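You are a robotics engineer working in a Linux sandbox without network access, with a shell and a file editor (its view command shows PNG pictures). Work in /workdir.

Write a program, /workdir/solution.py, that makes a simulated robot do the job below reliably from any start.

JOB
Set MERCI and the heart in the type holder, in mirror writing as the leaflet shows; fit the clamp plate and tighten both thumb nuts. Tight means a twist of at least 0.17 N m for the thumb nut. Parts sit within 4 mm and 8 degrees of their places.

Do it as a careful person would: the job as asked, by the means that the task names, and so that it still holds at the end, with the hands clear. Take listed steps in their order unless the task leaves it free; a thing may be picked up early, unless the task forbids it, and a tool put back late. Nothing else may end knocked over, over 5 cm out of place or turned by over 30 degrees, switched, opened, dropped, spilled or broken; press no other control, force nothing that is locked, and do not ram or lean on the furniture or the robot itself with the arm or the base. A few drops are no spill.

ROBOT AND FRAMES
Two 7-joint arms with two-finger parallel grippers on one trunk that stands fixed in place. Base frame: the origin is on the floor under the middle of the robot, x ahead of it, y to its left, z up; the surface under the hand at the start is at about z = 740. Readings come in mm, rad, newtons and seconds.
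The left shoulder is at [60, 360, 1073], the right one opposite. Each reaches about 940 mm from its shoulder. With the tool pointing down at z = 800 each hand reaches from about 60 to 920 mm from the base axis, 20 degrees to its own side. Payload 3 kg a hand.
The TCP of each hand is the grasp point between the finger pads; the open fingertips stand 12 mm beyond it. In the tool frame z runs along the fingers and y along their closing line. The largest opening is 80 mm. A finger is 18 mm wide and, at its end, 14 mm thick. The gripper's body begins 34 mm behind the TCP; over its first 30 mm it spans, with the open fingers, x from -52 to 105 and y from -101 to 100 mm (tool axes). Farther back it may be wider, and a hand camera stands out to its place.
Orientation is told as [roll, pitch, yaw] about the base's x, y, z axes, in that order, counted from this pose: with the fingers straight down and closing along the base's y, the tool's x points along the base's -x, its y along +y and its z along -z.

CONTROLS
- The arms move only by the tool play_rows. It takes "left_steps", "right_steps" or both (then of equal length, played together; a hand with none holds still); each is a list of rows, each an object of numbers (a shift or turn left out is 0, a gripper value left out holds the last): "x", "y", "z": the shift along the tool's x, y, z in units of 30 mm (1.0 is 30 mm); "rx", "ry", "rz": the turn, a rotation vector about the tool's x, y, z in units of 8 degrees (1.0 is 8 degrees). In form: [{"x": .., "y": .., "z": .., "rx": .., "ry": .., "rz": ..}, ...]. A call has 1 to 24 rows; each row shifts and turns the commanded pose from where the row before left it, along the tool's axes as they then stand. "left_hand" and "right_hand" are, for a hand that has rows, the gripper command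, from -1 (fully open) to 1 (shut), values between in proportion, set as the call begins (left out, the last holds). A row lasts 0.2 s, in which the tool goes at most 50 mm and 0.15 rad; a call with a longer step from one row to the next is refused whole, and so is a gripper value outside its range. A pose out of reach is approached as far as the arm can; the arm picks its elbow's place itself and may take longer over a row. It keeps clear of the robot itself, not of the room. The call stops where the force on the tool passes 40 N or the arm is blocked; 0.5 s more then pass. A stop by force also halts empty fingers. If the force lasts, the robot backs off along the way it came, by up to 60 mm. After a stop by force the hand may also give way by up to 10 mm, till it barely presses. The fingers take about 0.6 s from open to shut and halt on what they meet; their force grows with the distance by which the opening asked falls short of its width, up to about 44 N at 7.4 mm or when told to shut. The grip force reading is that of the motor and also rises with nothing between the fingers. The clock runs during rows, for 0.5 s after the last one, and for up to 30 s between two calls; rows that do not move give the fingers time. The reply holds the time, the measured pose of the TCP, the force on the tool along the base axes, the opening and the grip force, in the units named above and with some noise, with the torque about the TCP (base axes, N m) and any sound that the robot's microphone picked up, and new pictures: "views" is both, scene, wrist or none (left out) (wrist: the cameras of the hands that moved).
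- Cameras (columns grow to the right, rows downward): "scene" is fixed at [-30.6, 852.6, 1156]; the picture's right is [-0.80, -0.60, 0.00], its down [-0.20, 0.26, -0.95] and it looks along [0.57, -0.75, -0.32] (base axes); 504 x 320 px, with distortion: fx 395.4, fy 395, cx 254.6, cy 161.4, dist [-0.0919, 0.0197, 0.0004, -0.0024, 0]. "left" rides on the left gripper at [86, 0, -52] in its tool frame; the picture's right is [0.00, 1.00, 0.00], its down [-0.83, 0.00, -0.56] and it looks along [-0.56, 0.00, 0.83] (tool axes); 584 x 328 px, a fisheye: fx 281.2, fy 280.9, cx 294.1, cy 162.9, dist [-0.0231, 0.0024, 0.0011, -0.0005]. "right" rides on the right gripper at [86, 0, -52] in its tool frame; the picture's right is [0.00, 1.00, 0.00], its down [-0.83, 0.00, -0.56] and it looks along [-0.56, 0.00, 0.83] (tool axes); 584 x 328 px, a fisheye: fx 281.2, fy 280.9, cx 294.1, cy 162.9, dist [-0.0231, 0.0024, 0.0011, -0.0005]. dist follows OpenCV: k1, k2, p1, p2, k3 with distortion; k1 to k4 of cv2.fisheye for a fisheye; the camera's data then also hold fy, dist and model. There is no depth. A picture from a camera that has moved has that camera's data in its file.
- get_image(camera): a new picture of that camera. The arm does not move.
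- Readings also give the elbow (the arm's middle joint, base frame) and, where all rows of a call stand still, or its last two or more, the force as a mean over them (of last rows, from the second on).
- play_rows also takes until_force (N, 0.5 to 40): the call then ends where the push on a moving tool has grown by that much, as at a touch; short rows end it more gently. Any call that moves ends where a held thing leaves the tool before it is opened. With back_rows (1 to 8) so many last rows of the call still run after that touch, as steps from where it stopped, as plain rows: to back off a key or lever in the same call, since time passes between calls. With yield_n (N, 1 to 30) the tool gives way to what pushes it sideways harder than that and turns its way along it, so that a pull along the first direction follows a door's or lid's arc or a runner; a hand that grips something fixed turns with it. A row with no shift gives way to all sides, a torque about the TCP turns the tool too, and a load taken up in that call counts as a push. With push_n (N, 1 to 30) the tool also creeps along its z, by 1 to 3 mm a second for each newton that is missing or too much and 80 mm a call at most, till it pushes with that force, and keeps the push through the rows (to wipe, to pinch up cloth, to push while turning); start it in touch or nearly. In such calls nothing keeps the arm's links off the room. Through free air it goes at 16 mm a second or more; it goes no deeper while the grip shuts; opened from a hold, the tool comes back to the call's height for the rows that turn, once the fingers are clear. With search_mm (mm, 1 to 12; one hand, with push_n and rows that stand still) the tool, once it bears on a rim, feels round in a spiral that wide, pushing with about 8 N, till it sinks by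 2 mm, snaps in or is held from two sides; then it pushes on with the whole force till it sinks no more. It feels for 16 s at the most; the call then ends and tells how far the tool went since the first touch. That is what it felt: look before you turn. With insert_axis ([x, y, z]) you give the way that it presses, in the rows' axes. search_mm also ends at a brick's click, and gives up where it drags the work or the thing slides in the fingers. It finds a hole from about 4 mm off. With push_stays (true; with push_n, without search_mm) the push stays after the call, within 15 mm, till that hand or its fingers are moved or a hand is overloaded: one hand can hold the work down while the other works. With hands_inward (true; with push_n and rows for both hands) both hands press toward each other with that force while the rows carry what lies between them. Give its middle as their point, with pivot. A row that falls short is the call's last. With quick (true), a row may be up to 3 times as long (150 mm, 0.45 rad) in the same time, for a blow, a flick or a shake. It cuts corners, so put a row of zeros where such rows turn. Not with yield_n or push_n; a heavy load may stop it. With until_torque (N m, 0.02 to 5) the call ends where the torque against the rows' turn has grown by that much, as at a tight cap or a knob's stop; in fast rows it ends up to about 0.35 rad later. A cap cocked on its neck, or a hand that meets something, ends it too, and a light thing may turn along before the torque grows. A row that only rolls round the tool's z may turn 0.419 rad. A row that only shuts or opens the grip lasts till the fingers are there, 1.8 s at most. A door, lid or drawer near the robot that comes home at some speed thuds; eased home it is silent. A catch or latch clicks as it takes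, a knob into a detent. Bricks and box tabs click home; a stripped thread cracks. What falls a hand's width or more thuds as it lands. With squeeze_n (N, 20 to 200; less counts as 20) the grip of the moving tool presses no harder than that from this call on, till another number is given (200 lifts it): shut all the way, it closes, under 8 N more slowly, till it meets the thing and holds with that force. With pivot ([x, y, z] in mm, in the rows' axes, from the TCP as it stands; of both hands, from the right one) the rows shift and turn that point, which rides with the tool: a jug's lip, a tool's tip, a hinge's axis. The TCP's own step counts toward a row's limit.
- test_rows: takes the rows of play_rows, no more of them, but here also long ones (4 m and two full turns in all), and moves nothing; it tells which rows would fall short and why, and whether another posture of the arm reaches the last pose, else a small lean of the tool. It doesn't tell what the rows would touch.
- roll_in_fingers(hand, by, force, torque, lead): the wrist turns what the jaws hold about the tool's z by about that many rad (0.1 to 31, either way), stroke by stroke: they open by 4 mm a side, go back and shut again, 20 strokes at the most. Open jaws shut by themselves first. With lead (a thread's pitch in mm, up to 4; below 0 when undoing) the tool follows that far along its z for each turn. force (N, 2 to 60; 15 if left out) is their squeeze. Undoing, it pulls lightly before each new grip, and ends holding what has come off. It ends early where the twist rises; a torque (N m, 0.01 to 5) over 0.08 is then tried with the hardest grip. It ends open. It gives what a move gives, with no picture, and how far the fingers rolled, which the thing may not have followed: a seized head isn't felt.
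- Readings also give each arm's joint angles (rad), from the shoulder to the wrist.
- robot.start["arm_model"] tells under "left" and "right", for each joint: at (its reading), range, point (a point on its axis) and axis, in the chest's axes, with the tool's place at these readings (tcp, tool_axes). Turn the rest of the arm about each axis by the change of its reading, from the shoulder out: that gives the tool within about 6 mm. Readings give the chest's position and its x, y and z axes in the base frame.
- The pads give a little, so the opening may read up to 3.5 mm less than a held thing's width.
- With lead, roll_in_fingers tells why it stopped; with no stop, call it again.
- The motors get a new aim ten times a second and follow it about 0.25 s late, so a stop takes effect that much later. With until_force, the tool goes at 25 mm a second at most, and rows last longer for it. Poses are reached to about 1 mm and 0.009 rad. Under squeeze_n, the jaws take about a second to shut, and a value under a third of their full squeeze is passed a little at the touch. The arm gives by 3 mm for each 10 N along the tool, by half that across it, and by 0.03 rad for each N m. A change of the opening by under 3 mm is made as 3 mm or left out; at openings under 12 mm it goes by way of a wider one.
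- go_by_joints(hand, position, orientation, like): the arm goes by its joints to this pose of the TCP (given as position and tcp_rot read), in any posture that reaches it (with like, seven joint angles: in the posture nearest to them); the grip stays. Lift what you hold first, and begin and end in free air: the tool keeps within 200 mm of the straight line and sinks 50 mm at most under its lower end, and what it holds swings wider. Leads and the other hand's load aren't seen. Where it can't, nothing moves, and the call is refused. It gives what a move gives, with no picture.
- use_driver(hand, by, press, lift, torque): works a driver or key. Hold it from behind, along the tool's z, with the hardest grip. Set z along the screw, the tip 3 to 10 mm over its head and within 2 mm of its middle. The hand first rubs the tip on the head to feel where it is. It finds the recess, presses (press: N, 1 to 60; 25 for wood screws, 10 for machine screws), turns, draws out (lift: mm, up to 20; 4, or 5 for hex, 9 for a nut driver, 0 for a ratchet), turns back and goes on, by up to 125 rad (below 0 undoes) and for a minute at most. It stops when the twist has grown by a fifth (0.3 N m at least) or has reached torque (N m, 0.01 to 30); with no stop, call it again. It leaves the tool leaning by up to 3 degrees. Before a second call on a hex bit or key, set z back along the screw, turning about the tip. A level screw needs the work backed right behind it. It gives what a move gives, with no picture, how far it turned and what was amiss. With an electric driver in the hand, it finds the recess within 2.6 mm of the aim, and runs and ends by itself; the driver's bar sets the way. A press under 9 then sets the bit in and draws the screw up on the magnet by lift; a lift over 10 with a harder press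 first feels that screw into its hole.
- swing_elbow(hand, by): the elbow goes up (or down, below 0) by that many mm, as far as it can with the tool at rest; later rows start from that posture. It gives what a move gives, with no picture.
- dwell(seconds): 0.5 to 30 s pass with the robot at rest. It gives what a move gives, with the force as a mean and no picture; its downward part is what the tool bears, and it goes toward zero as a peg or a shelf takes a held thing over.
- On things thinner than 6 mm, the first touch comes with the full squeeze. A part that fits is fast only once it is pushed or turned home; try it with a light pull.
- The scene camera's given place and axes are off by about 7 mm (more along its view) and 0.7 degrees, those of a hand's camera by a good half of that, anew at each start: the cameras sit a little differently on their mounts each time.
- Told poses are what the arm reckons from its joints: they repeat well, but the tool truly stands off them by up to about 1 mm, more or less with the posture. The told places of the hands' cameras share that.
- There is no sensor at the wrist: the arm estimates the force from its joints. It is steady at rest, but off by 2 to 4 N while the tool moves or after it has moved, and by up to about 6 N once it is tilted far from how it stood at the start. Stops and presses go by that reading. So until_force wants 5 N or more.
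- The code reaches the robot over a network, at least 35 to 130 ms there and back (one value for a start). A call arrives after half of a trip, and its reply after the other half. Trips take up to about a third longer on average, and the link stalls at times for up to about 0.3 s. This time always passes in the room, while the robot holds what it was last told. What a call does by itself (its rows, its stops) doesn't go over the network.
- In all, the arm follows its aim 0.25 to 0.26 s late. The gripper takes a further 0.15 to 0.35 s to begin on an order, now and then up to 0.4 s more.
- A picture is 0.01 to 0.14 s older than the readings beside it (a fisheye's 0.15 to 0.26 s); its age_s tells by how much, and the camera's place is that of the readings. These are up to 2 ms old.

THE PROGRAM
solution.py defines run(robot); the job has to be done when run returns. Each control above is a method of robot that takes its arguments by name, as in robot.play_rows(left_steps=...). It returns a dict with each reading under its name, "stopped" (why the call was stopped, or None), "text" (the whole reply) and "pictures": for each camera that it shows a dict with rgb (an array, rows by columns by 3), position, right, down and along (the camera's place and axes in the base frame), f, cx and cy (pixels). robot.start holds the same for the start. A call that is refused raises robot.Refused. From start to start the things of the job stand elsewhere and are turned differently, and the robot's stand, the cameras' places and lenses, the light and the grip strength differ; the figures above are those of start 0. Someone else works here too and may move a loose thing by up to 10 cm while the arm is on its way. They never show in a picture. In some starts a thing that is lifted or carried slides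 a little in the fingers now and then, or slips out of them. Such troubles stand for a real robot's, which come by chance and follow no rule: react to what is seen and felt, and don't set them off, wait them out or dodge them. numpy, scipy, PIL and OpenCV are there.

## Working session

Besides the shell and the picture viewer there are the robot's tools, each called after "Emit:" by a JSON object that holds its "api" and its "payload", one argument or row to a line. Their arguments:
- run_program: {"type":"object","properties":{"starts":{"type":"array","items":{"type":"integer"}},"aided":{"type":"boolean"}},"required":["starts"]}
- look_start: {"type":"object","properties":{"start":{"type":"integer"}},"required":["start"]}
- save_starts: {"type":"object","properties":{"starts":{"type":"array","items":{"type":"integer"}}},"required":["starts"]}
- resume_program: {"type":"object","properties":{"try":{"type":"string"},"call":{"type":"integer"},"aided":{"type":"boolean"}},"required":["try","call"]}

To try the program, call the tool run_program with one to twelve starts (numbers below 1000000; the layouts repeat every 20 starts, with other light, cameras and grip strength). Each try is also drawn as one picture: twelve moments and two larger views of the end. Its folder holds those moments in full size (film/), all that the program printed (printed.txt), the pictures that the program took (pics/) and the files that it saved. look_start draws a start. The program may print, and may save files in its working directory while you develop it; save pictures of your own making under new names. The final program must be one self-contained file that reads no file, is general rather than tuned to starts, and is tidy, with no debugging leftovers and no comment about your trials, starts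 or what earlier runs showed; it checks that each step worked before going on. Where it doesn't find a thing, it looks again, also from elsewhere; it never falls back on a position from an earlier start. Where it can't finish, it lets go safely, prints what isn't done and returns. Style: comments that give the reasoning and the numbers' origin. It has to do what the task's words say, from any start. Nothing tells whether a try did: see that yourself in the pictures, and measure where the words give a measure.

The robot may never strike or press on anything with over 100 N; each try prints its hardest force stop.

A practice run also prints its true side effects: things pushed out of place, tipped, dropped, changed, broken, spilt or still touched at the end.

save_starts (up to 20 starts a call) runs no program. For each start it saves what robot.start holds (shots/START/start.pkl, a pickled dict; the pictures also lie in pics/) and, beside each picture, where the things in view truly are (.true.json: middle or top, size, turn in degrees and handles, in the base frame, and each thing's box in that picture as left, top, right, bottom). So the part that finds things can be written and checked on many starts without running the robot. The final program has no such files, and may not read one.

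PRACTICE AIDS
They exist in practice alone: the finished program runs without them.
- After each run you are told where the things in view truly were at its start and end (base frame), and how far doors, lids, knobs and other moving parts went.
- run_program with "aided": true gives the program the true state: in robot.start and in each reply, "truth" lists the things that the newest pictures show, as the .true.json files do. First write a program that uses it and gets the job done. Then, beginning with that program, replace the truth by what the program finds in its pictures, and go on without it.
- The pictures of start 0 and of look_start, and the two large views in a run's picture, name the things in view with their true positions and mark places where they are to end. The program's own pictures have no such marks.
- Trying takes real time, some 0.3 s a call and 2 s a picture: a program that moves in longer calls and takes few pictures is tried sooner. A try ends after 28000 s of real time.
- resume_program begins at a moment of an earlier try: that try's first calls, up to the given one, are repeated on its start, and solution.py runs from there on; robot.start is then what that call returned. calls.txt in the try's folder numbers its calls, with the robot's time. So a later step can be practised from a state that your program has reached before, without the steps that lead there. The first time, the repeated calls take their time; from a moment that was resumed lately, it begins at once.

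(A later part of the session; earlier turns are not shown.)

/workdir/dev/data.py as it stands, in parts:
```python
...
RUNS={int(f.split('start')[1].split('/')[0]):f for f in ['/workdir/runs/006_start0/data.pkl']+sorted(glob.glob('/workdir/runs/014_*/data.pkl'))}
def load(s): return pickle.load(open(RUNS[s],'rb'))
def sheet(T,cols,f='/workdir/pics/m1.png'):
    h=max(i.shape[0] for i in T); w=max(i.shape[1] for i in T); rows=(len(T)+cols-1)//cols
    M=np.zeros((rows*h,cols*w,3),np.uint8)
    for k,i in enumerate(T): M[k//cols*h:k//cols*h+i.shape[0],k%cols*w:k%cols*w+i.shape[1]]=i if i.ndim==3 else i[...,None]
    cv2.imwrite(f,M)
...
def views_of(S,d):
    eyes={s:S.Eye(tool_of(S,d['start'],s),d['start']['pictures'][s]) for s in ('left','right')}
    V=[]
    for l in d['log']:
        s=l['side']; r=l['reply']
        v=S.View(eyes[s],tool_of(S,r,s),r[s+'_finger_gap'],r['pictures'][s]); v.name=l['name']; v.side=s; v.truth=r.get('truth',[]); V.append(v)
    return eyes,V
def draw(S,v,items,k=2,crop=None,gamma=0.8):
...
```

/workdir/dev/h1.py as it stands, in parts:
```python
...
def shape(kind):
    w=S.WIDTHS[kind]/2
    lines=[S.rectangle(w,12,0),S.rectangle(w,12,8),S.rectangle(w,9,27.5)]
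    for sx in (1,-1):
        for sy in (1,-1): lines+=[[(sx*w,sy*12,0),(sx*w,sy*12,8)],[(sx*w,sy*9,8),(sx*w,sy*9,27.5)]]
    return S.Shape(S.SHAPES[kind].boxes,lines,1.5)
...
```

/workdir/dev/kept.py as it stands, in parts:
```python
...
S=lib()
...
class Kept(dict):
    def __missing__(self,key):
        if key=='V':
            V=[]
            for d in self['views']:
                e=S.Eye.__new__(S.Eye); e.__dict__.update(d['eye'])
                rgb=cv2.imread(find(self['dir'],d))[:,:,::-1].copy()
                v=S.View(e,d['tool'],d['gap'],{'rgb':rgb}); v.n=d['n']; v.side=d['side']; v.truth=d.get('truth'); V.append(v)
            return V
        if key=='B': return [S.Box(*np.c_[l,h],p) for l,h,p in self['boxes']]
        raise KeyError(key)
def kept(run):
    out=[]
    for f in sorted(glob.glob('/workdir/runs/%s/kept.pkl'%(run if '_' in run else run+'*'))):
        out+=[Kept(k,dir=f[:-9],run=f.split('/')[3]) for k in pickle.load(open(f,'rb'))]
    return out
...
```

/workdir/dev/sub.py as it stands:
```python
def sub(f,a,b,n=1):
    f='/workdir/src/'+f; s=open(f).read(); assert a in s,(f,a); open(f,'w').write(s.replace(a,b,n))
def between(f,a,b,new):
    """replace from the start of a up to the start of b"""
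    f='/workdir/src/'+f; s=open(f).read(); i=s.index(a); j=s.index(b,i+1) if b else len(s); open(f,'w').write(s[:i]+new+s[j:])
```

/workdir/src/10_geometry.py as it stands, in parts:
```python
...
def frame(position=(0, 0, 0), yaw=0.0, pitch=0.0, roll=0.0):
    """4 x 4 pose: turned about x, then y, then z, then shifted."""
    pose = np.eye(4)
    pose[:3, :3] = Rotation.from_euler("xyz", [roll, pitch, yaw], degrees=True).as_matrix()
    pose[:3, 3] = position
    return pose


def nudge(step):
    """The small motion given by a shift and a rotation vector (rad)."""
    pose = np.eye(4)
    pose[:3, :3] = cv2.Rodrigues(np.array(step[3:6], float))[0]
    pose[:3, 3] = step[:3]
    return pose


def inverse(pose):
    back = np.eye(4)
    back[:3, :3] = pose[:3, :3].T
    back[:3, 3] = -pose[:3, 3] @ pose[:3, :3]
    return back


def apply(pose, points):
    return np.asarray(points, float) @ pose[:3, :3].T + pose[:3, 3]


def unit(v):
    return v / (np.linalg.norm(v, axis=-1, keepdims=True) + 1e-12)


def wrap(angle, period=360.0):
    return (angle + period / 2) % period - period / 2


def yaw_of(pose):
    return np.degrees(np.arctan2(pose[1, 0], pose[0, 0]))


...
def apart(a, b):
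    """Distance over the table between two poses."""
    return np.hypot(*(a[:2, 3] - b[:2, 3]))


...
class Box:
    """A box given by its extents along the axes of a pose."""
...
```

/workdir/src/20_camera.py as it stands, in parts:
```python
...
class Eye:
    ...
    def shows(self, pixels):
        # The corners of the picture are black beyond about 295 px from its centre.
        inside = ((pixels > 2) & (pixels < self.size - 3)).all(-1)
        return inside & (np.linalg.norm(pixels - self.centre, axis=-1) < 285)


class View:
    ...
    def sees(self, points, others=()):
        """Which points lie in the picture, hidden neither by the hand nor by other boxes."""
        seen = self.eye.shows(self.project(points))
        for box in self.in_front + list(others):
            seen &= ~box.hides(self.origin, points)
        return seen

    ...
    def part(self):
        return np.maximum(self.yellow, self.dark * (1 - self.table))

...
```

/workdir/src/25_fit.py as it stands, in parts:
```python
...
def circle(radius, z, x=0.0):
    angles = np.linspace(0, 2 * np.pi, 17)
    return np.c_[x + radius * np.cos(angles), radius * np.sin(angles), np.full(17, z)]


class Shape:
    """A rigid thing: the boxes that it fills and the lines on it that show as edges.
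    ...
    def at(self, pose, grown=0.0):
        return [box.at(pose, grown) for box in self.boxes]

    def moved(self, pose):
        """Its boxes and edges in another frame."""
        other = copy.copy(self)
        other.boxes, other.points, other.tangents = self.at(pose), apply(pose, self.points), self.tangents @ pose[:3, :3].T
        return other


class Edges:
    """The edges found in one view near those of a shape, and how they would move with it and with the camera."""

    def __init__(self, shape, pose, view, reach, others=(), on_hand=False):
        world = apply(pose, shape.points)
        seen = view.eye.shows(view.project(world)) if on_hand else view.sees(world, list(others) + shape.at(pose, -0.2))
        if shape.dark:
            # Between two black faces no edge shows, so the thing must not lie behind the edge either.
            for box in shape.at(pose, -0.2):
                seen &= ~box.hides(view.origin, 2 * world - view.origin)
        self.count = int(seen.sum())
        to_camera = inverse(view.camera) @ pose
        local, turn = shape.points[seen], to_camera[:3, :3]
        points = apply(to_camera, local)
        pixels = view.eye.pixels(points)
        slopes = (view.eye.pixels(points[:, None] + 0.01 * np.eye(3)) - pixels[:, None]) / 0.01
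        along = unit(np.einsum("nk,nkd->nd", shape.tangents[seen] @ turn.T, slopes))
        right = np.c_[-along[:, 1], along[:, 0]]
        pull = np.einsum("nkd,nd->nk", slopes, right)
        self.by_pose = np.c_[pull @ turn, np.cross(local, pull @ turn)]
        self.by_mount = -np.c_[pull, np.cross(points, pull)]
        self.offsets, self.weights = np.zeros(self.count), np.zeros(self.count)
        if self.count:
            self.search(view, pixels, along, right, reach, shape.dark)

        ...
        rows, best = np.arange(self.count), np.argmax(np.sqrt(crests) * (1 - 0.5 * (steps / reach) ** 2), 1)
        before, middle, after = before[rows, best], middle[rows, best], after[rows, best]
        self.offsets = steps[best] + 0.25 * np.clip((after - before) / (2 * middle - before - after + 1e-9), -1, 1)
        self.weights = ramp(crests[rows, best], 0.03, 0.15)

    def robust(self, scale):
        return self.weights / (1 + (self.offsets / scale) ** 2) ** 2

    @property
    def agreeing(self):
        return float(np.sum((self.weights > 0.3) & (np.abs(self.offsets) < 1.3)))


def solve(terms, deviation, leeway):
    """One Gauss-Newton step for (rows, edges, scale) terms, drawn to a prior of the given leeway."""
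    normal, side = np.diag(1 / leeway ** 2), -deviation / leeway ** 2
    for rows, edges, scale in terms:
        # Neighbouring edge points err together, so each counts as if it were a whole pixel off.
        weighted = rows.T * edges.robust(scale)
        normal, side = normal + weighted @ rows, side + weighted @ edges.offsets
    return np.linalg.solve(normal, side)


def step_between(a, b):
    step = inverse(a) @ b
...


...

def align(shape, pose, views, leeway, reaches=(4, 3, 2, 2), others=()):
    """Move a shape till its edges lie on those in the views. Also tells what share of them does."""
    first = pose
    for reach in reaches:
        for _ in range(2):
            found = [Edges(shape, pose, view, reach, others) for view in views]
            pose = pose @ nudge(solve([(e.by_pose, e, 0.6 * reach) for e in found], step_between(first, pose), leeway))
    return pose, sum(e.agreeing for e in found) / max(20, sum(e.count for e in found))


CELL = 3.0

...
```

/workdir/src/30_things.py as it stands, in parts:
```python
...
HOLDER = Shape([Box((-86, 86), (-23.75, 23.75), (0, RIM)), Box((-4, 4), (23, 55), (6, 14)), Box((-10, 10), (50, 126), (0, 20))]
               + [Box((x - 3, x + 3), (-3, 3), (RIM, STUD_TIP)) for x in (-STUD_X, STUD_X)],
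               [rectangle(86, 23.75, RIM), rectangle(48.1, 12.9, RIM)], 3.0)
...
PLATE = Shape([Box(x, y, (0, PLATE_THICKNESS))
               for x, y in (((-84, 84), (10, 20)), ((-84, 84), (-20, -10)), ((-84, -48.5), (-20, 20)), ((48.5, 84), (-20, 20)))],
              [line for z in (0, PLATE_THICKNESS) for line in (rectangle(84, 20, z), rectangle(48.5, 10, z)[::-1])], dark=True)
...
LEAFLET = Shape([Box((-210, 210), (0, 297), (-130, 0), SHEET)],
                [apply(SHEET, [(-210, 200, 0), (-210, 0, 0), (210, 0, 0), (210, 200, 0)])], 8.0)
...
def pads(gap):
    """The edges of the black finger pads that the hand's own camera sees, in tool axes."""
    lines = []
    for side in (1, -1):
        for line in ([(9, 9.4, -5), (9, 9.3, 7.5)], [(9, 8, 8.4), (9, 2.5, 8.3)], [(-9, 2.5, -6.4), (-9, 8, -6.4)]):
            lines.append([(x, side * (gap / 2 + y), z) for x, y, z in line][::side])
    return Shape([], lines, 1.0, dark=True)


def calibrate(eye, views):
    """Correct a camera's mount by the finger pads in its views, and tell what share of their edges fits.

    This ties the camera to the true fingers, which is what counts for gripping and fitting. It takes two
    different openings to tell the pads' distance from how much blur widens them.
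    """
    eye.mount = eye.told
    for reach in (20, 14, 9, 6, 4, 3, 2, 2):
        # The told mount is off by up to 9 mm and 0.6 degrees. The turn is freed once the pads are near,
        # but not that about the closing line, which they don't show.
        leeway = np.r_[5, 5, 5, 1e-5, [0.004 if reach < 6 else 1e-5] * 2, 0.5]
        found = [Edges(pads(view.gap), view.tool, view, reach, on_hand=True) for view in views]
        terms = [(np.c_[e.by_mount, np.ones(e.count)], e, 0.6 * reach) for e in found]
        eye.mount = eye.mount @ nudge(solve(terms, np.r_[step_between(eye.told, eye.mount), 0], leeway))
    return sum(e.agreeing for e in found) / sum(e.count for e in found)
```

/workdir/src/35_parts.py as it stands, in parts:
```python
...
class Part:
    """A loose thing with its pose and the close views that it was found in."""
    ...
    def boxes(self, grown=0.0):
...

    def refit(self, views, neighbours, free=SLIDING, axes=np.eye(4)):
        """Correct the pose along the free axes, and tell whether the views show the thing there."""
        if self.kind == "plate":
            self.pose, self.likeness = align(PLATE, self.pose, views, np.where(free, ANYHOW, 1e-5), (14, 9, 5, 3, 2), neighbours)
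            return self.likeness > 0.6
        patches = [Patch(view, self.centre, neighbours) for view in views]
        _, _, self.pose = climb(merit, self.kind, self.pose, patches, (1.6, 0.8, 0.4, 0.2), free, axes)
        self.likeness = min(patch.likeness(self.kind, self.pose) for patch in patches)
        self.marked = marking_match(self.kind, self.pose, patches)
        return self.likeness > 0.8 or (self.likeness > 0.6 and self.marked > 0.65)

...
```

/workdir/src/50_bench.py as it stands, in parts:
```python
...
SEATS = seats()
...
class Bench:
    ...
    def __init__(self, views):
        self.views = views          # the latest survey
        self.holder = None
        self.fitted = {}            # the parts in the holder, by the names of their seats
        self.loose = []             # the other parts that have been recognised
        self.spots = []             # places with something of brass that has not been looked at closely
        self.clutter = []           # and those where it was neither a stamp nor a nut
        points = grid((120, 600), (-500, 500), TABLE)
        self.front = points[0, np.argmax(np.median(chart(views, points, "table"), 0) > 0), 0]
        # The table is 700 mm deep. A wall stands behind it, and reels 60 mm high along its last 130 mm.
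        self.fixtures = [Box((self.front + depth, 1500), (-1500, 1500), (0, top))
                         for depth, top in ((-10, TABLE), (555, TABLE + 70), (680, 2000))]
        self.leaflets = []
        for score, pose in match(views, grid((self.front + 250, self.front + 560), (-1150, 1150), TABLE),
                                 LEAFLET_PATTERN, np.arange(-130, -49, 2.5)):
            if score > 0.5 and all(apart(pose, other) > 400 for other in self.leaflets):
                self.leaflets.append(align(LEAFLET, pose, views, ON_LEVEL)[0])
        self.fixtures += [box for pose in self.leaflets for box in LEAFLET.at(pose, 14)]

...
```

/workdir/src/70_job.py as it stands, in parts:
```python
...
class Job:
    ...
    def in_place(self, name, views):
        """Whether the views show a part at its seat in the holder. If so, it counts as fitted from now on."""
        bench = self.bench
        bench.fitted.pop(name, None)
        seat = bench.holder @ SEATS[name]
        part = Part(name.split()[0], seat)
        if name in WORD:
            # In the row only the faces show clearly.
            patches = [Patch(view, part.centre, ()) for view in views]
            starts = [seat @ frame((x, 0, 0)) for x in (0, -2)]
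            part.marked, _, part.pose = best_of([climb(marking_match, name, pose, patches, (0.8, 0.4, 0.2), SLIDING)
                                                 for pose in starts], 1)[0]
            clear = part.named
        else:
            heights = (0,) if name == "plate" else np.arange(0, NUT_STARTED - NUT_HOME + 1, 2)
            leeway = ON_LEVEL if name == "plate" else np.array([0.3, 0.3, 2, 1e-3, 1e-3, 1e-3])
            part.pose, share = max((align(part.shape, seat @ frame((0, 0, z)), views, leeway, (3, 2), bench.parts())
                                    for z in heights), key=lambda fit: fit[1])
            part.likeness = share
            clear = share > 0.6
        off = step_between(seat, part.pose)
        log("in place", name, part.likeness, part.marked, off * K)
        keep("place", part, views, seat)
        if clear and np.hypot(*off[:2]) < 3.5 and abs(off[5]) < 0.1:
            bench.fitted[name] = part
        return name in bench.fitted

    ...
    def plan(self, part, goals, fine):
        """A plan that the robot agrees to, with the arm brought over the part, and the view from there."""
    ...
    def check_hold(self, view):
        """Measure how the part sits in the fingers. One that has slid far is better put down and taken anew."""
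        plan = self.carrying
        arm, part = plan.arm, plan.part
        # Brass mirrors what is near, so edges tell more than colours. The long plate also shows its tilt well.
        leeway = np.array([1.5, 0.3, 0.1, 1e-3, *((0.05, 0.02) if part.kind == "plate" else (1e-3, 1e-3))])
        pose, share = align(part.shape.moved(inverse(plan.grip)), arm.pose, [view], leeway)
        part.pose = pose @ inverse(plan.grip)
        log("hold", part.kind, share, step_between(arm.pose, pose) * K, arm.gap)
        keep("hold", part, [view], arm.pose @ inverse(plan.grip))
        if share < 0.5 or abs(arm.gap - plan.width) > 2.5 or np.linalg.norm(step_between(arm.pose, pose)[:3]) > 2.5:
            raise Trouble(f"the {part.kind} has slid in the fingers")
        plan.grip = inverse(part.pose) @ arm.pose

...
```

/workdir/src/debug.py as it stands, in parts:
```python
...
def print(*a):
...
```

View /workdir/pics/m1.png

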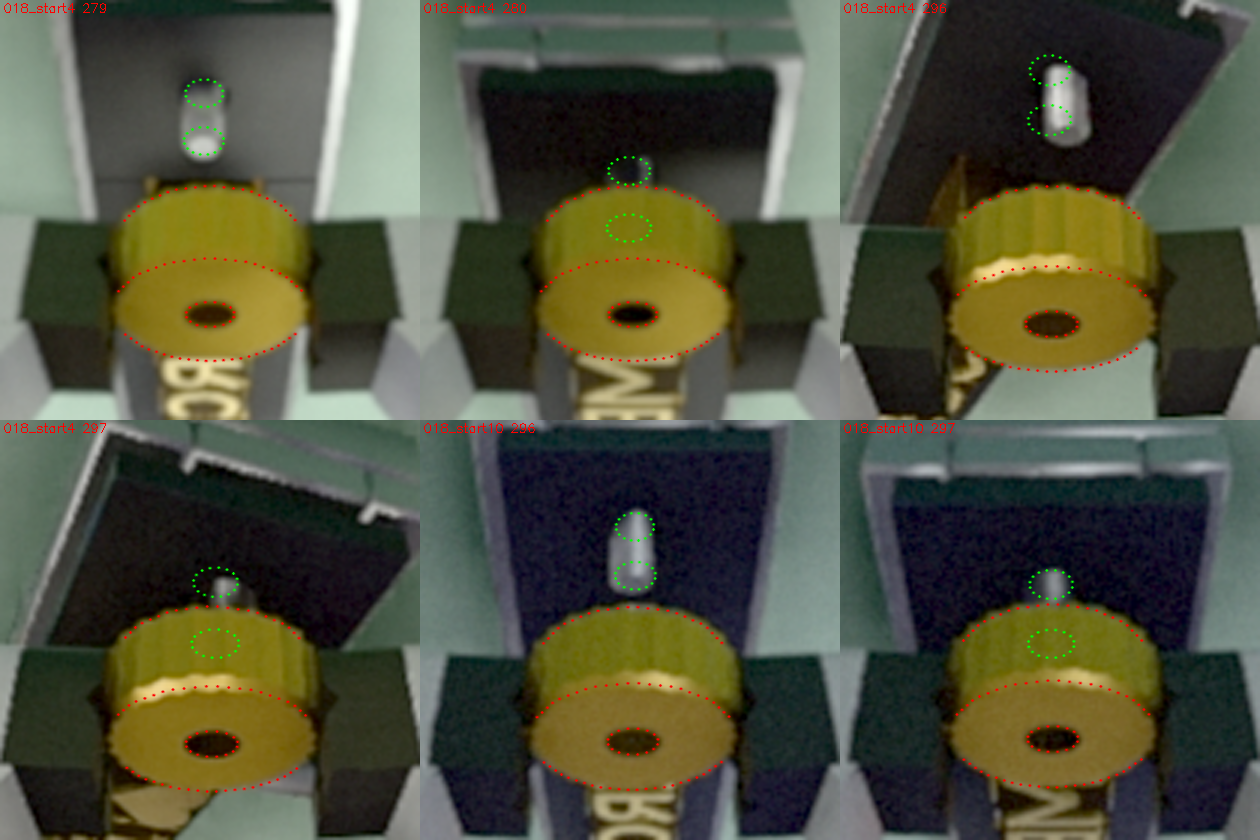

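```bash
cd /workdir/dev && python3 - <<'E'
from sub import *
sub('30_things.py',"([(9, 9.4, -5), (9, 9.3, 7.5)], [(9, 8, 8.4), (9, 2.5, 8.3)], [(-9, 2.5, -6.4), (-9, 8, -6.4)])",
 "([(8.8, 9.4, -3.5), (8.8, 9.3, 9)], [(8.8, 8, 9.9), (8.8, 2.5, 9.8)], [(-9.2, 2.5, -4.9), (-9.2, 8, -4.9)])")
s=open('kept.py').read()
s=s.replace("e.__dict__.update(d['eye'])\n","e.__dict__.update(d['eye'])\n                if int(self['run'][:3])<=20: e.mount=S.frame((-0.2,0,1.5))@e.mount\n")
open('kept.py','w').write(s)
E
python3 t21.py | cut -c1-130 | head -11
cat > t23.py <<'E'
from kept import *
np.set_printoptions(suppress=True,precision=2,linewidth=200)
# residual of each edge of the holder, in mm outward, over views without plate
L={'side+':[(86,23.75),(-86,23.75)],'side-':[(-86,-23.75),(86,-23.75)],'end+':[(86,-23.75),(86,23.75)],'end-':[(-86,23.75),(-86,-23.75)],
   'slot+':[(48,12.9),(-48,12.9)],'slot-':[(-48,-12.9),(48,-12.9)],'send+':[(48.1,-12),(48.1,12)],'send-':[(-48.1,12),(-48.1,-12)]}
R={n:[] for n in L}; E=[]
def one(v,H,others):
    H,sh=S.align(S.HOLDER,H,[v],S.ON_LEVEL,(5,3,2),others)
    t=[t for t in v.truth if t['name']=='type holder']
    if sh<0.7 or not t: return
    e=S.apply(H,(0,50.7,0))-t[0]['centre']; e[2]=0; E.append(np.r_[(e@v.tool[:3,:3])[:2],(e@H[:3,:3])[:2],S.wrap(S.yaw_of(H)-t[0]['yaw'])])
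    for n,l in L.items():
        l=np.c_[l,[S.RIM]*2]; out=np.cross(S.unit(l[1]-l[0]),S.UP)
        e=S.Edges(S.Shape(S.HOLDER.boxes,[l],2),H,v,3,others); w=e.robust(2)
        if w.sum()>4:
            j=e.by_pose[:,:3]@out; ray=S.unit(S.apply(S.inverse(H),v.origin)-l.mean(0)) 
            R[n].append((np.sum(w*j*e.offsets)/np.sum(w*j*j),ray@out/ray[2]))
for run in ('018_start4','018_start9','018_start10'):
    K=kept(run); B=[]
    for i,k in enumerate(K):
        if k['kind']=='plate' and k['tag']=='hold': break
        if k['tag']=='holder':
            for v in k['V']: one(v,k['ref'],[S.Box((-48,48),(-10,10),(12,41),k['ref'])]+([S.Part(K[i-1]['kind'],K[i-1]['pose']).boxes(1)][0] if K[i-1]['tag']=='hold' else []))
for n in R:
    a=np.array(R[n])
    if len(a)>2: print(n,len(a),'mean %.2f sd %.2f'%(a[:,0].mean(),a[:,0].std()),'fit',np.polyfit(a[:,1],a[:,0],1),'slope range',a[:,1].min().round(1),a[:,1].max().round(1))
print(np.mean(E,0),np.std(E,0))
E
python3 t23.py
```

```text
stamp        392 [ 0.23 -0.1  -0.58] z only [-0.39] rms 0.67 -> 0.61 [0.04 0.03 0.05]
face         384 [ 0.12 -0.11 -0.11] z only [-0.01] rms 0.65 -> 0.65 [0.05 0.03 0.06]
ledge        276 [ 0.19 -0.14 -0.6 ] z only [-0.44] rms 0.82 -> 0.76 [0.07 0.05 0.08]
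foot         364 [ 0.35 -0.09 -0.85] z only [-0.56] rms 0.78 -> 0.68 [0.05 0.04 0.06]
marking      285 [ 0.24 -0.18 -0.08] z only [0.17] rms 0.57 -> 0.54 [0.05 0.03 0.07]
refit stamp  383 [ 0.24 -0.18 -0.07] z only [0.13] rms 0.74 -> 0.72 [0.05 0.04 0.06]
nut          67 [-0.61  0.    1.02] z only [0.43] rms 1.03 -> 0.97 [0.19 0.12 0.24]
top          64 [-0.67  0.1   1.49] z only [0.84] rms 1.07 -> 0.92 [0.19 0.11 0.24]
hole         67 [-0.55 -0.04  0.54] z only [0.01] rms 0.94 -> 0.91 [0.18 0.11 0.23]
bottom       56 [-0.49 -0.04  0.02] z only [-0.44] rms 1.15 -> 1.10 [0.23 0.15 0.28]
refit nut    67 [-0.53 -0.04  0.6 ] z only [0.09] rms 0.96 -> 0.94 [0.18 0.11 0.23]
side+ 64 mean -0.16 sd 0.09 fit [-0.18 -0.2 ] slope range -1.4 -0.1
side- 64 mean -0.31 sd 0.14 fit [ 0.31 -0.26] slope range -0.3 0.9
end+ 27 mean -0.50 sd 0.71 fit [ 0.71 -0.1 ] slope range -1.8 0.5
end- 27 mean -0.86 sd 0.71 fit [ 0.71 -0.28] slope range -1.9 0.4
slot+ 59 mean 0.00 sd 0.17 fit [2.05 0.25] slope range -0.2 -0.1
slot- 63 mean 0.19 sd 0.18 fit [-0.74  0.13] slope range -0.2 1.0
send+ 24 mean 0.03 sd 0.16 fit [ 0.1  -0.01] slope range 0.0 0.8
send- 16 mean 0.01 sd 0.08 fit [ 0.1  -0.03] slope range 0.0 0.7
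[ 0.28  0.1  -0.24  0.04 -0.02] [0.72 0.53 0.7  0.6  0.47]
```

```bash
cd /workdir/dev && cat > t24.py <<'E'
from kept import *
np.set_printoptions(suppress=True,precision=2,linewidth=200)
new=S.pads
def old(gap):
    s=new(gap); s.points=s.points-(-0.2,0,1.5); return s
def test(name,eye,views):
    out=[]
    for f in (old,new):
        S.pads=f; sh=S.calibrate(eye,views); out.append((sh,(eye.mount-eye.told)[:3,3],S.step_between(eye.told,eye.mount)[3:]*57.3))
    print(name,'%.2f %.2f'%(out[0][0],out[1][0]),out[1][1],out[1][2],'diff',out[1][1]-out[0][1]); return out[1][1]
A=[]
for s in RUNS:
    d=load(s); eyes,V=views_of(S,d)
    for side,eye in eyes.items(): A.append(test('%2d %s'%(s,side[0]),eye,[v for v in V if v.side==side and v.name.startswith(('survey',)) and v.gap>5]))
for run in ('018_start4','018_start9','018_start10'):
    V=kept(run)[0]['V']
    for side in('left','right'):
        W=[v for v in V if v.side==side]
        for v in W: v.eye=W[0].eye
        A.append(test(run[4:]+side[0],W[0].eye,W))
print(np.mean(A,0),np.std(A,0))
E
python3 t24.py
```

```text
 0 l 0.99 0.99 [1.7  0.31 0.5 ] [ 0.    0.03 -0.05] diff [-0.2  -0.01  1.49]
 0 r 1.00 1.00 [-0.64 -0.85  2.09] [-0.    0.02  0.05] diff [-0.2  -0.01  1.5 ]
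11 l 1.00 1.00 [-2.09  2.11  6.56] [ 0.   -0.13 -0.42] diff [-0.2 -0.   1.5]
11 r 1.00 1.00 [ 0.54  3.18 -0.33] [ 0.  -0.2 -0.6] diff [-0.2 -0.   1.5]
14 l 1.00 1.00 [-4.86  2.84  0.3 ] [-0.    0.14  0.34] diff [-0.2 -0.   1.5]
14 r 1.00 1.00 [-3.44 -4.8   3.31] [-0.   -0.14 -0.17] diff [-0.2 -0.   1.5]
16 l 0.99 0.99 [-2.77  1.95 -2.52] [-0.    0.01 -0.01] diff [-0.2  0.   1.5]
16 r 0.98 0.98 [-2.21 -2.92 -0.98] [0.   0.14 0.02] diff [-0.2  0.   1.5]
18 l 0.97 0.97 [ 5.68 -2.15 -3.47] [ 0.   -0.2  -0.39] diff [-0.2  0.   1.5]
18 r 1.00 1.00 [2.01 5.81 1.34] [-0.    0.11  0.11] diff [-0.2  0.   1.5]
 2 l 1.00 1.00 [ 6.48 -0.02 -4.8 ] [ 0.    0.03 -0.09] diff [-0.2 -0.   1.5]
 2 r 1.00 1.00 [0.84 0.99 3.2 ] [ 0.    0.07 -0.07] diff [-0.2 -0.   1.5]
 5 l 1.00 1.00 [ 0.5  -3.89 -1.07] [-0.   -0.17 -0.28] diff [-0.2  0.   1.5]
 5 r 1.00 1.00 [-5.03 -1.61  3.21] [ 0.   -0.33 -0.3 ] diff [-0.2 -0.   1.5]
 6 l 1.00 1.00 [ 3.03 -2.02  2.09] [-0.   -0.12  0.05] diff [-0.2 -0.   1.5]
 6 r 1.00 1.00 [-2.92  1.64  0.44] [ 0.   -0.15 -0.08] diff [-0.2 -0.   1.5]
 7 l 1.00 1.00 [ 2.42 -4.05 -1.4 ] [0.   0.1  0.24] diff [-0.2 -0.   1.5]
 7 r 1.00 1.00 [ 2.84 -0.14  0.73] [ 0.   -0.08 -0.25] diff [-0.2  0.   1.5]
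start4l 0.99 0.99 [-3.46  0.36  6.06] [-0.   -0.15 -0.05] diff [-0.2 -0.   1.5]
start4r 1.00 1.00 [ 2.22  0.15 -1.95] [ 0.   -0.11  0.28] diff [-0.2 -0.   1.5]
start9l 0.99 0.99 [ 2.23  0.69 -7.48] [ 0.   -0.29 -0.12] diff [-0.2 -0.   1.5]
start9r 1.00 1.00 [ 5.21  2.47 -7.14] [-0.    0.04  0.14] diff [-0.2 -0.   1.5]
start10l 1.00 1.00 [ 1.37 -2.03  7.4 ] [ 0.    0.12 -0.09] diff [-0.2  0.   1.5]
start10r 0.99 0.99 [-2.85 -1.99  2.32] [-0.    0.05 -0.06] diff [-0.2 -0.   1.5]
[ 0.28 -0.17  0.35] [3.22 2.53 3.74]
```

```bash
cd /workdir/dev && cat > t25.py <<'E'
from kept import *
np.set_printoptions(suppress=True,precision=2,linewidth=200)
for s in RUNS:
    d=load(s); eyes,V=views_of(S,d)
    for side,eye in eyes.items():
        W=[v for v in V if v.side==side and v.name.startswith(('survey','start')) and v.gap>5]
        sh=S.calibrate(eye,W)
        print(s,side,'%.2f'%sh,(eye.mount-eye.told)[:3,3],[round(v.gap) for v in W])
E
python3 t25.py; grep -n "mount" kept.py
```

```text
0 left 0.99 [1.68 0.33 0.5 ] [80, 80, 80, 80, 80]
0 right 1.00 [-0.66 -0.87  2.1 ] [80, 80, 80, 80, 80]
11 left 1.00 [-2.11  2.1   6.57] [80, 80, 40]
11 right 0.98 [ 0.51  3.12 -0.31] [80, 80, 40]
14 left 1.00 [-4.88  2.85  0.32] [80, 80, 40]
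14 right 1.00 [-3.52 -4.83  3.37] [80, 80, 40]
16 left 0.99 [-2.76  1.93 -2.53] [80, 80, 40]
16 right 0.99 [-2.25 -3.   -0.94] [80, 80, 40]
18 left 0.30 [ 0.36 -0.44 -0.  ] [80, 80, 40]
18 right 0.27 [-3.06  4.    4.62] [80, 80, 40]
2 left 0.98 [ 6.51 -0.08 -4.83] [80, 80, 40]
2 right 1.00 [0.81 0.96 3.21] [80, 80, 40]
5 left 1.00 [ 0.47 -3.84 -1.03] [80, 80, 40]
5 right 1.00 [-5.07 -1.54  3.23] [80, 80, 40]
6 left 1.00 [ 3.03 -2.    2.08] [80, 80, 40]
6 right 1.00 [-2.91  1.69  0.45] [80, 80, 40]
7 left 1.00 [ 2.42 -4.1  -1.39] [80, 80, 40]
7 right 1.00 [ 2.84 -0.18  0.73] [80, 80, 40]
19:                if int(self['run'][:3])<=20: e.mount=S.frame((-0.2,0,1.5))@e.mount
```

```bash
cd /workdir/dev && python3 - <<'E'
from sub import *
between('30_things.py','    eye.mount = eye.told\n    for reach in (20',None,'''    best, best_mount = 0.0, eye.told
    # The told mount is off by up to 9 mm, which is 25 px at the pads: so the fit may need another beginning.
    for right, down in itertools.product((0, 4, -4, 8, -8), repeat=2):
        eye.mount = eye.told @ frame((right, down, 0))
        for reach in (14, 10, 7, 5, 4, 3, 2, 2):
            # The turn, up to 0.6 degrees, is freed once the pads are near; they don't show that about the closing line.
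            leeway = np.r_[5, 5, 5, 1e-5, [0.004 if reach < 6 else 1e-5] * 2, 0.5]
            found = [Edges(pads(view.gap), view.tool, view, reach, on_hand=True) for view in views]
            terms = [(np.c_[e.by_mount, np.ones(e.count)], e, 0.6 * reach) for e in found]
            eye.mount = eye.mount @ nudge(solve(terms, np.r_[step_between(eye.told, eye.mount), 0], leeway))
        if agreement(found) > best:
            best, best_mount = agreement(found), eye.mount
        if best > 0.95:
            break
    eye.mount = best_mount
    return best
''')
between('25_fit.py','def align(','CELL = 3.0','''def agreement(found):
    """The share of a shape's edge points at which an edge shows."""
    agreeing = sum(np.sum((edges.weights > 0.3) & (np.abs(edges.offsets) < 1.3)) for edges in found)
    return agreeing / max(20, sum(edges.count for edges in found))


def align(shapes, pose, views, leeway, reaches=(4, 3, 2, 2), others=()):
    """Move some shapes together till their edges lie on those in the views. Also tells what share of them does."""
    first = pose
    for reach in reaches:
        for _ in range(2):
            hiding = list(others) + [box for shape in shapes for box in shape.at(pose, -0.2)]
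            found = [Edges(shape, pose, view, reach, hiding) for shape in shapes for view in views]
            pose = pose @ nudge(solve([(e.by_pose, e, 0.6 * reach) for e in found], step_between(first, pose), leeway))
    return pose, agreement(found)


''')
between('25_fit.py','\n    @property\n    def agreeing','\n\ndef solve','')
sub('25_fit.py',"view.sees(world, list(others) + shape.at(pose, -0.2))","view.sees(world, hiding)")
sub('25_fit.py',"reach, others=(), on_hand=False","reach, hiding=(), on_hand=False")
sub('35_parts.py',"align(PLATE,","align([PLATE],")
sub('50_bench.py',"align(LEAFLET,","align([LEAFLET],")
sub('70_job.py',"align(part.shape.moved(inverse(plan.grip)),","align([part.shape.moved(inverse(plan.grip))],")
sub('70_job.py',"align(part.shape, seat","align([part.shape], seat")
E
cat > t26.py <<'E'
from kept import *
import time
np.set_printoptions(suppress=True,precision=2,linewidth=200)
rng=np.random.default_rng(0); bad=0; T=[]
for s in RUNS:
    d=load(s); eyes,V=views_of(S,d)
    for side,eye in eyes.items():
        W=[v for v in V if v.side==side and v.name.startswith(('survey','start')) and v.gap>5]
        sh=S.calibrate(eye,W); true=eye.mount.copy(); told=eye.told.copy(); out=[]
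        for i in range(5):
            eye.told=S.frame(rng.normal(size=3)*5)@true; t=time.time(); h=S.calibrate(eye,W); T.append(time.time()-t)
            out.append('%.2f/%.1f'%(h,np.linalg.norm((eye.mount-true)[:3,3])))
        print(s,side,'%.2f'%sh,(true-told)[:3,3],*out)
print(np.mean(T),max(T))
E
python3 t26.py
```

```text
0 left 0.99 [1.68 0.33 0.5 ] 0.99/0.1 0.99/0.1 0.99/0.0 0.99/0.1 0.99/0.1
0 right 1.00 [-0.66 -0.87  2.1 ] 1.00/0.0 1.00/0.0 1.00/0.0 1.00/0.0 1.00/0.1
11 left 1.00 [-2.11  2.1   6.57] 1.00/0.0 1.00/0.0 1.00/0.0 1.00/0.1 1.00/0.0
11 right 0.98 [ 0.51  3.12 -0.31] 0.98/0.0 0.98/0.0 0.98/0.1 0.98/0.1 0.98/0.1
14 left 1.00 [-4.89  2.85  0.32] 1.00/0.0 1.00/0.0 1.00/0.0 0.47/4.2 1.00/0.0
14 right 1.00 [-3.51 -4.83  3.37] 1.00/0.0 1.00/0.1 1.00/0.0 1.00/0.0 1.00/0.0
16 left 0.99 [-2.76  1.93 -2.53] 0.99/0.0 0.99/0.0 0.99/0.0 0.99/0.0 0.99/0.0
16 right 0.99 [-2.25 -3.   -0.94] 0.99/0.2 0.99/0.2 0.99/0.2 0.99/0.2 0.99/0.2
18 left 0.97 [ 5.64 -2.12 -3.47] 0.97/0.1 0.97/0.1 0.97/0.1 0.98/0.0 0.97/0.1
18 right 0.99 [1.94 5.77 1.38] 0.99/0.0 0.99/0.0 0.99/0.1 0.99/0.1 0.99/0.1
2 left 0.98 [ 6.51 -0.08 -4.83] 0.98/0.1 0.98/0.1 0.98/0.1 0.98/0.1 0.98/0.1
2 right 1.00 [0.82 0.96 3.21] 1.00/0.1 1.00/0.1 1.00/0.1 1.00/0.1 1.00/0.2
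5 left 1.00 [ 0.47 -3.84 -1.03] 1.00/0.1 1.00/0.1 1.00/0.1 1.00/0.0 1.00/0.1
5 right 1.00 [-5.07 -1.54  3.23] 1.00/0.2 1.00/0.3 1.00/0.2 1.00/0.2 1.00/0.2
6 left 1.00 [ 3.03 -2.    2.08] 1.00/0.2 1.00/0.2 1.00/0.2 1.00/0.2 1.00/0.2
6 right 1.00 [-2.91  1.7   0.45] 1.00/0.2 1.00/0.1 0.55/4.9 1.00/0.1 0.47/4.8
7 left 1.00 [ 2.42 -4.1  -1.39] 1.00/0.1 1.00/0.0 1.00/0.0 1.00/0.1 1.00/0.1
7 right 1.00 [ 2.84 -0.17  0.73] 1.00/0.1 1.00/0.0 1.00/0.1 1.00/0.0 1.00/0.1
0.08279998037550185 0.41810059547424316
```

```bash
cd /workdir/dev && python3 - <<'E'
from sub import *
sub('30_things.py',"""    for right, down in itertools.product((0, 4, -4, 8, -8), repeat=2):
        eye.mount = eye.told @ frame((right, down, 0))""","""    for shift in sorted(itertools.product((-10, -5, 0, 5, 10), repeat=3), key=np.linalg.norm):
        eye.mount = eye.told @ frame(shift)""")
E
python3 t26.py | grep -c "0\.[0-8]./"; cat > t27.py <<'E'
from kept import *
np.set_printoptions(suppress=True,precision=1,linewidth=200)
P=S.PLATE.moved(S.SEATS['plate'])
STUDS=S.Shape([],[S.circle(2.8,34.5,x) for x in(-68.5,68.5)],0.8)
R={}; T=[]
for run in ('018_start4','018_start10'):
    K=kept(run); on=False
    for i,k in enumerate(K):
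        on|=k['tag']=='place' and k['kind']=='plate' and k['n']>255
        if k['tag']!='holder' or not on or k['n']>460: continue
        v=k['V'][0]; t=[t for t in v.truth if t['name']=='type holder']
        if not t: continue
        t=t[0]; H0=S.frame((*t['centre'][:2],740),t['yaw'])@S.frame((0,-50.7,0))
        if S.apart(H0,k['ref'])>10: continue
        hid=[S.Box((-48,48),(-9.5,9.5),(12,41),H0)]
        if K[i-1]['tag']=='hold': hid+=S.Part(K[i-1]['kind'],K[i-1]['pose']).boxes(1)
        for n in v.truth:
            if 'thumb nut' in n['name']: hid+=S.Part('nut',S.frame(np.array(n['centre'])-(0,0,5.5))).boxes(1)
        H1=H0@S.frame((2,-2,0),1.5); V=k['V']
        a,sa=S.align([P],H1,V,S.ON_LEVEL,(12,8,5,3,2),hid)
        b,sb=S.align([P,S.HOLDER],H1,V,S.ON_LEVEL,(12,8,5,3,2),hid)
        c,sc=S.align([S.HOLDER],b,V,S.ON_LEVEL,(3,2),hid+P.at(b,0.8))
        x=68.5*np.sign(S.apply(S.inverse(H0),v.tool[:3,3])[0]); line=[]
        for name,q,s in(('plate',a,sa),('both',b,sb),('holder',c,sc)):
            e=S.apply(S.inverse(H0)@q,(x,0,0))[:2]-(x,0); R.setdefault(name,[]).append(e); line+=[name,e,'%.2f'%s]
        print(run[4:],k['n'],*line)
        if K[i-1]['tag']=='hold' and v.tool[2,3]>795:
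            stud=S.Shape([],[S.circle(3,35,x),S.circle(3,24.5,x)],0.8)
            T+=[draw(S,v,[(stud,q,(0,255,0)),(S.HOLDER,q)],3,(S.apply(q,(x,0,30)),60),0.6) for q in(a,b,c)]
sheet(T,3)
E
python3 t27.py
```

```text
0
start4 279 plate [1.5 0.4] 0.99 both [1.6 0.4] 0.86 holder [1.7 0.6] 0.65
start4 280 plate [1.8 0.2] 0.82 both [0.9 0.4] 0.53 holder [0.2 0.5] 0.56
start4 284 plate [1.4 0.3] 0.99 both [1.5 0.3] 0.88 holder [1.6 0.4] 0.76
start4 296 plate [-1.1 -3.1] 0.54 both [ 1.  -0.5] 0.85 holder [ 1.  -0.5] 1.00
start4 297 plate [-1.2 -2.9] 0.77 both [-0.3 -1.1] 0.49 holder [-0.1 -0.4] 0.78
start4 303 plate [-1.7 -3.3] 0.66 both [ 0.3 -0.8] 0.72 holder [ 0.3 -0.8] 1.00
start4 305 plate [ 0.2 -0.5] 1.00 both [-0.1 -0.5] 0.89 holder [-1.3 -0.6] 0.89
start4 354 plate [1.1 0.9] 1.00 both [1.1 0.8] 0.85 holder [-0.7  0.7] 0.76
start4 356 plate [0.5 0.9] 1.00 both [0.4 0.9] 0.83 holder [-1.4  0.8] 0.67
start4 405 plate [ 0.3 -0.4] 1.00 both [ 0.2 -0.3] 0.87 holder [-1.4 -0. ] 0.74
start4 407 plate [-0.3 -0.2] 1.00 both [-0.3 -0.1] 0.86 holder [-2.   0.1] 0.82
start4 456 plate [-0.5 -0.2] 1.00 both [-0.6 -0.4] 0.80 holder [-1.9 -0.6] 0.70
start4 458 plate [-0.5 -0.2] 1.00 both [-0.5 -0.5] 0.79 holder [-1.7 -0.6] 0.65
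start10 296 plate [ 0.3 -1.4] 0.88 both [ 0.2 -1. ] 0.85 holder [ 0.2 -0.6] 0.88
start10 297 plate [ 0.1 -1.1] 0.98 both [-0.  -0.7] 0.90 holder [-0.1 -0.3] 1.00
start10 303 plate [ 0.7 -1.3] 0.99 both [ 0.7 -1.1] 0.89 holder [ 0.6 -0.6] 0.80
start10 334 plate [2.  1.2] 0.83 both [2.1 1.3] 0.88 holder [2.  1.3] 0.90
start10 334 plate [2.  1.2] 0.83 both [2.1 1.3] 0.88 holder [2.  1.3] 0.90
start10 375 plate [1. 1.] 0.73 both [1.1 1.1] 0.80 holder [1.1 1.2] 0.89
start10 375 plate [1. 1.] 0.73 both [1.1 1.1] 0.80 holder [1.1 1.2] 0.89
```

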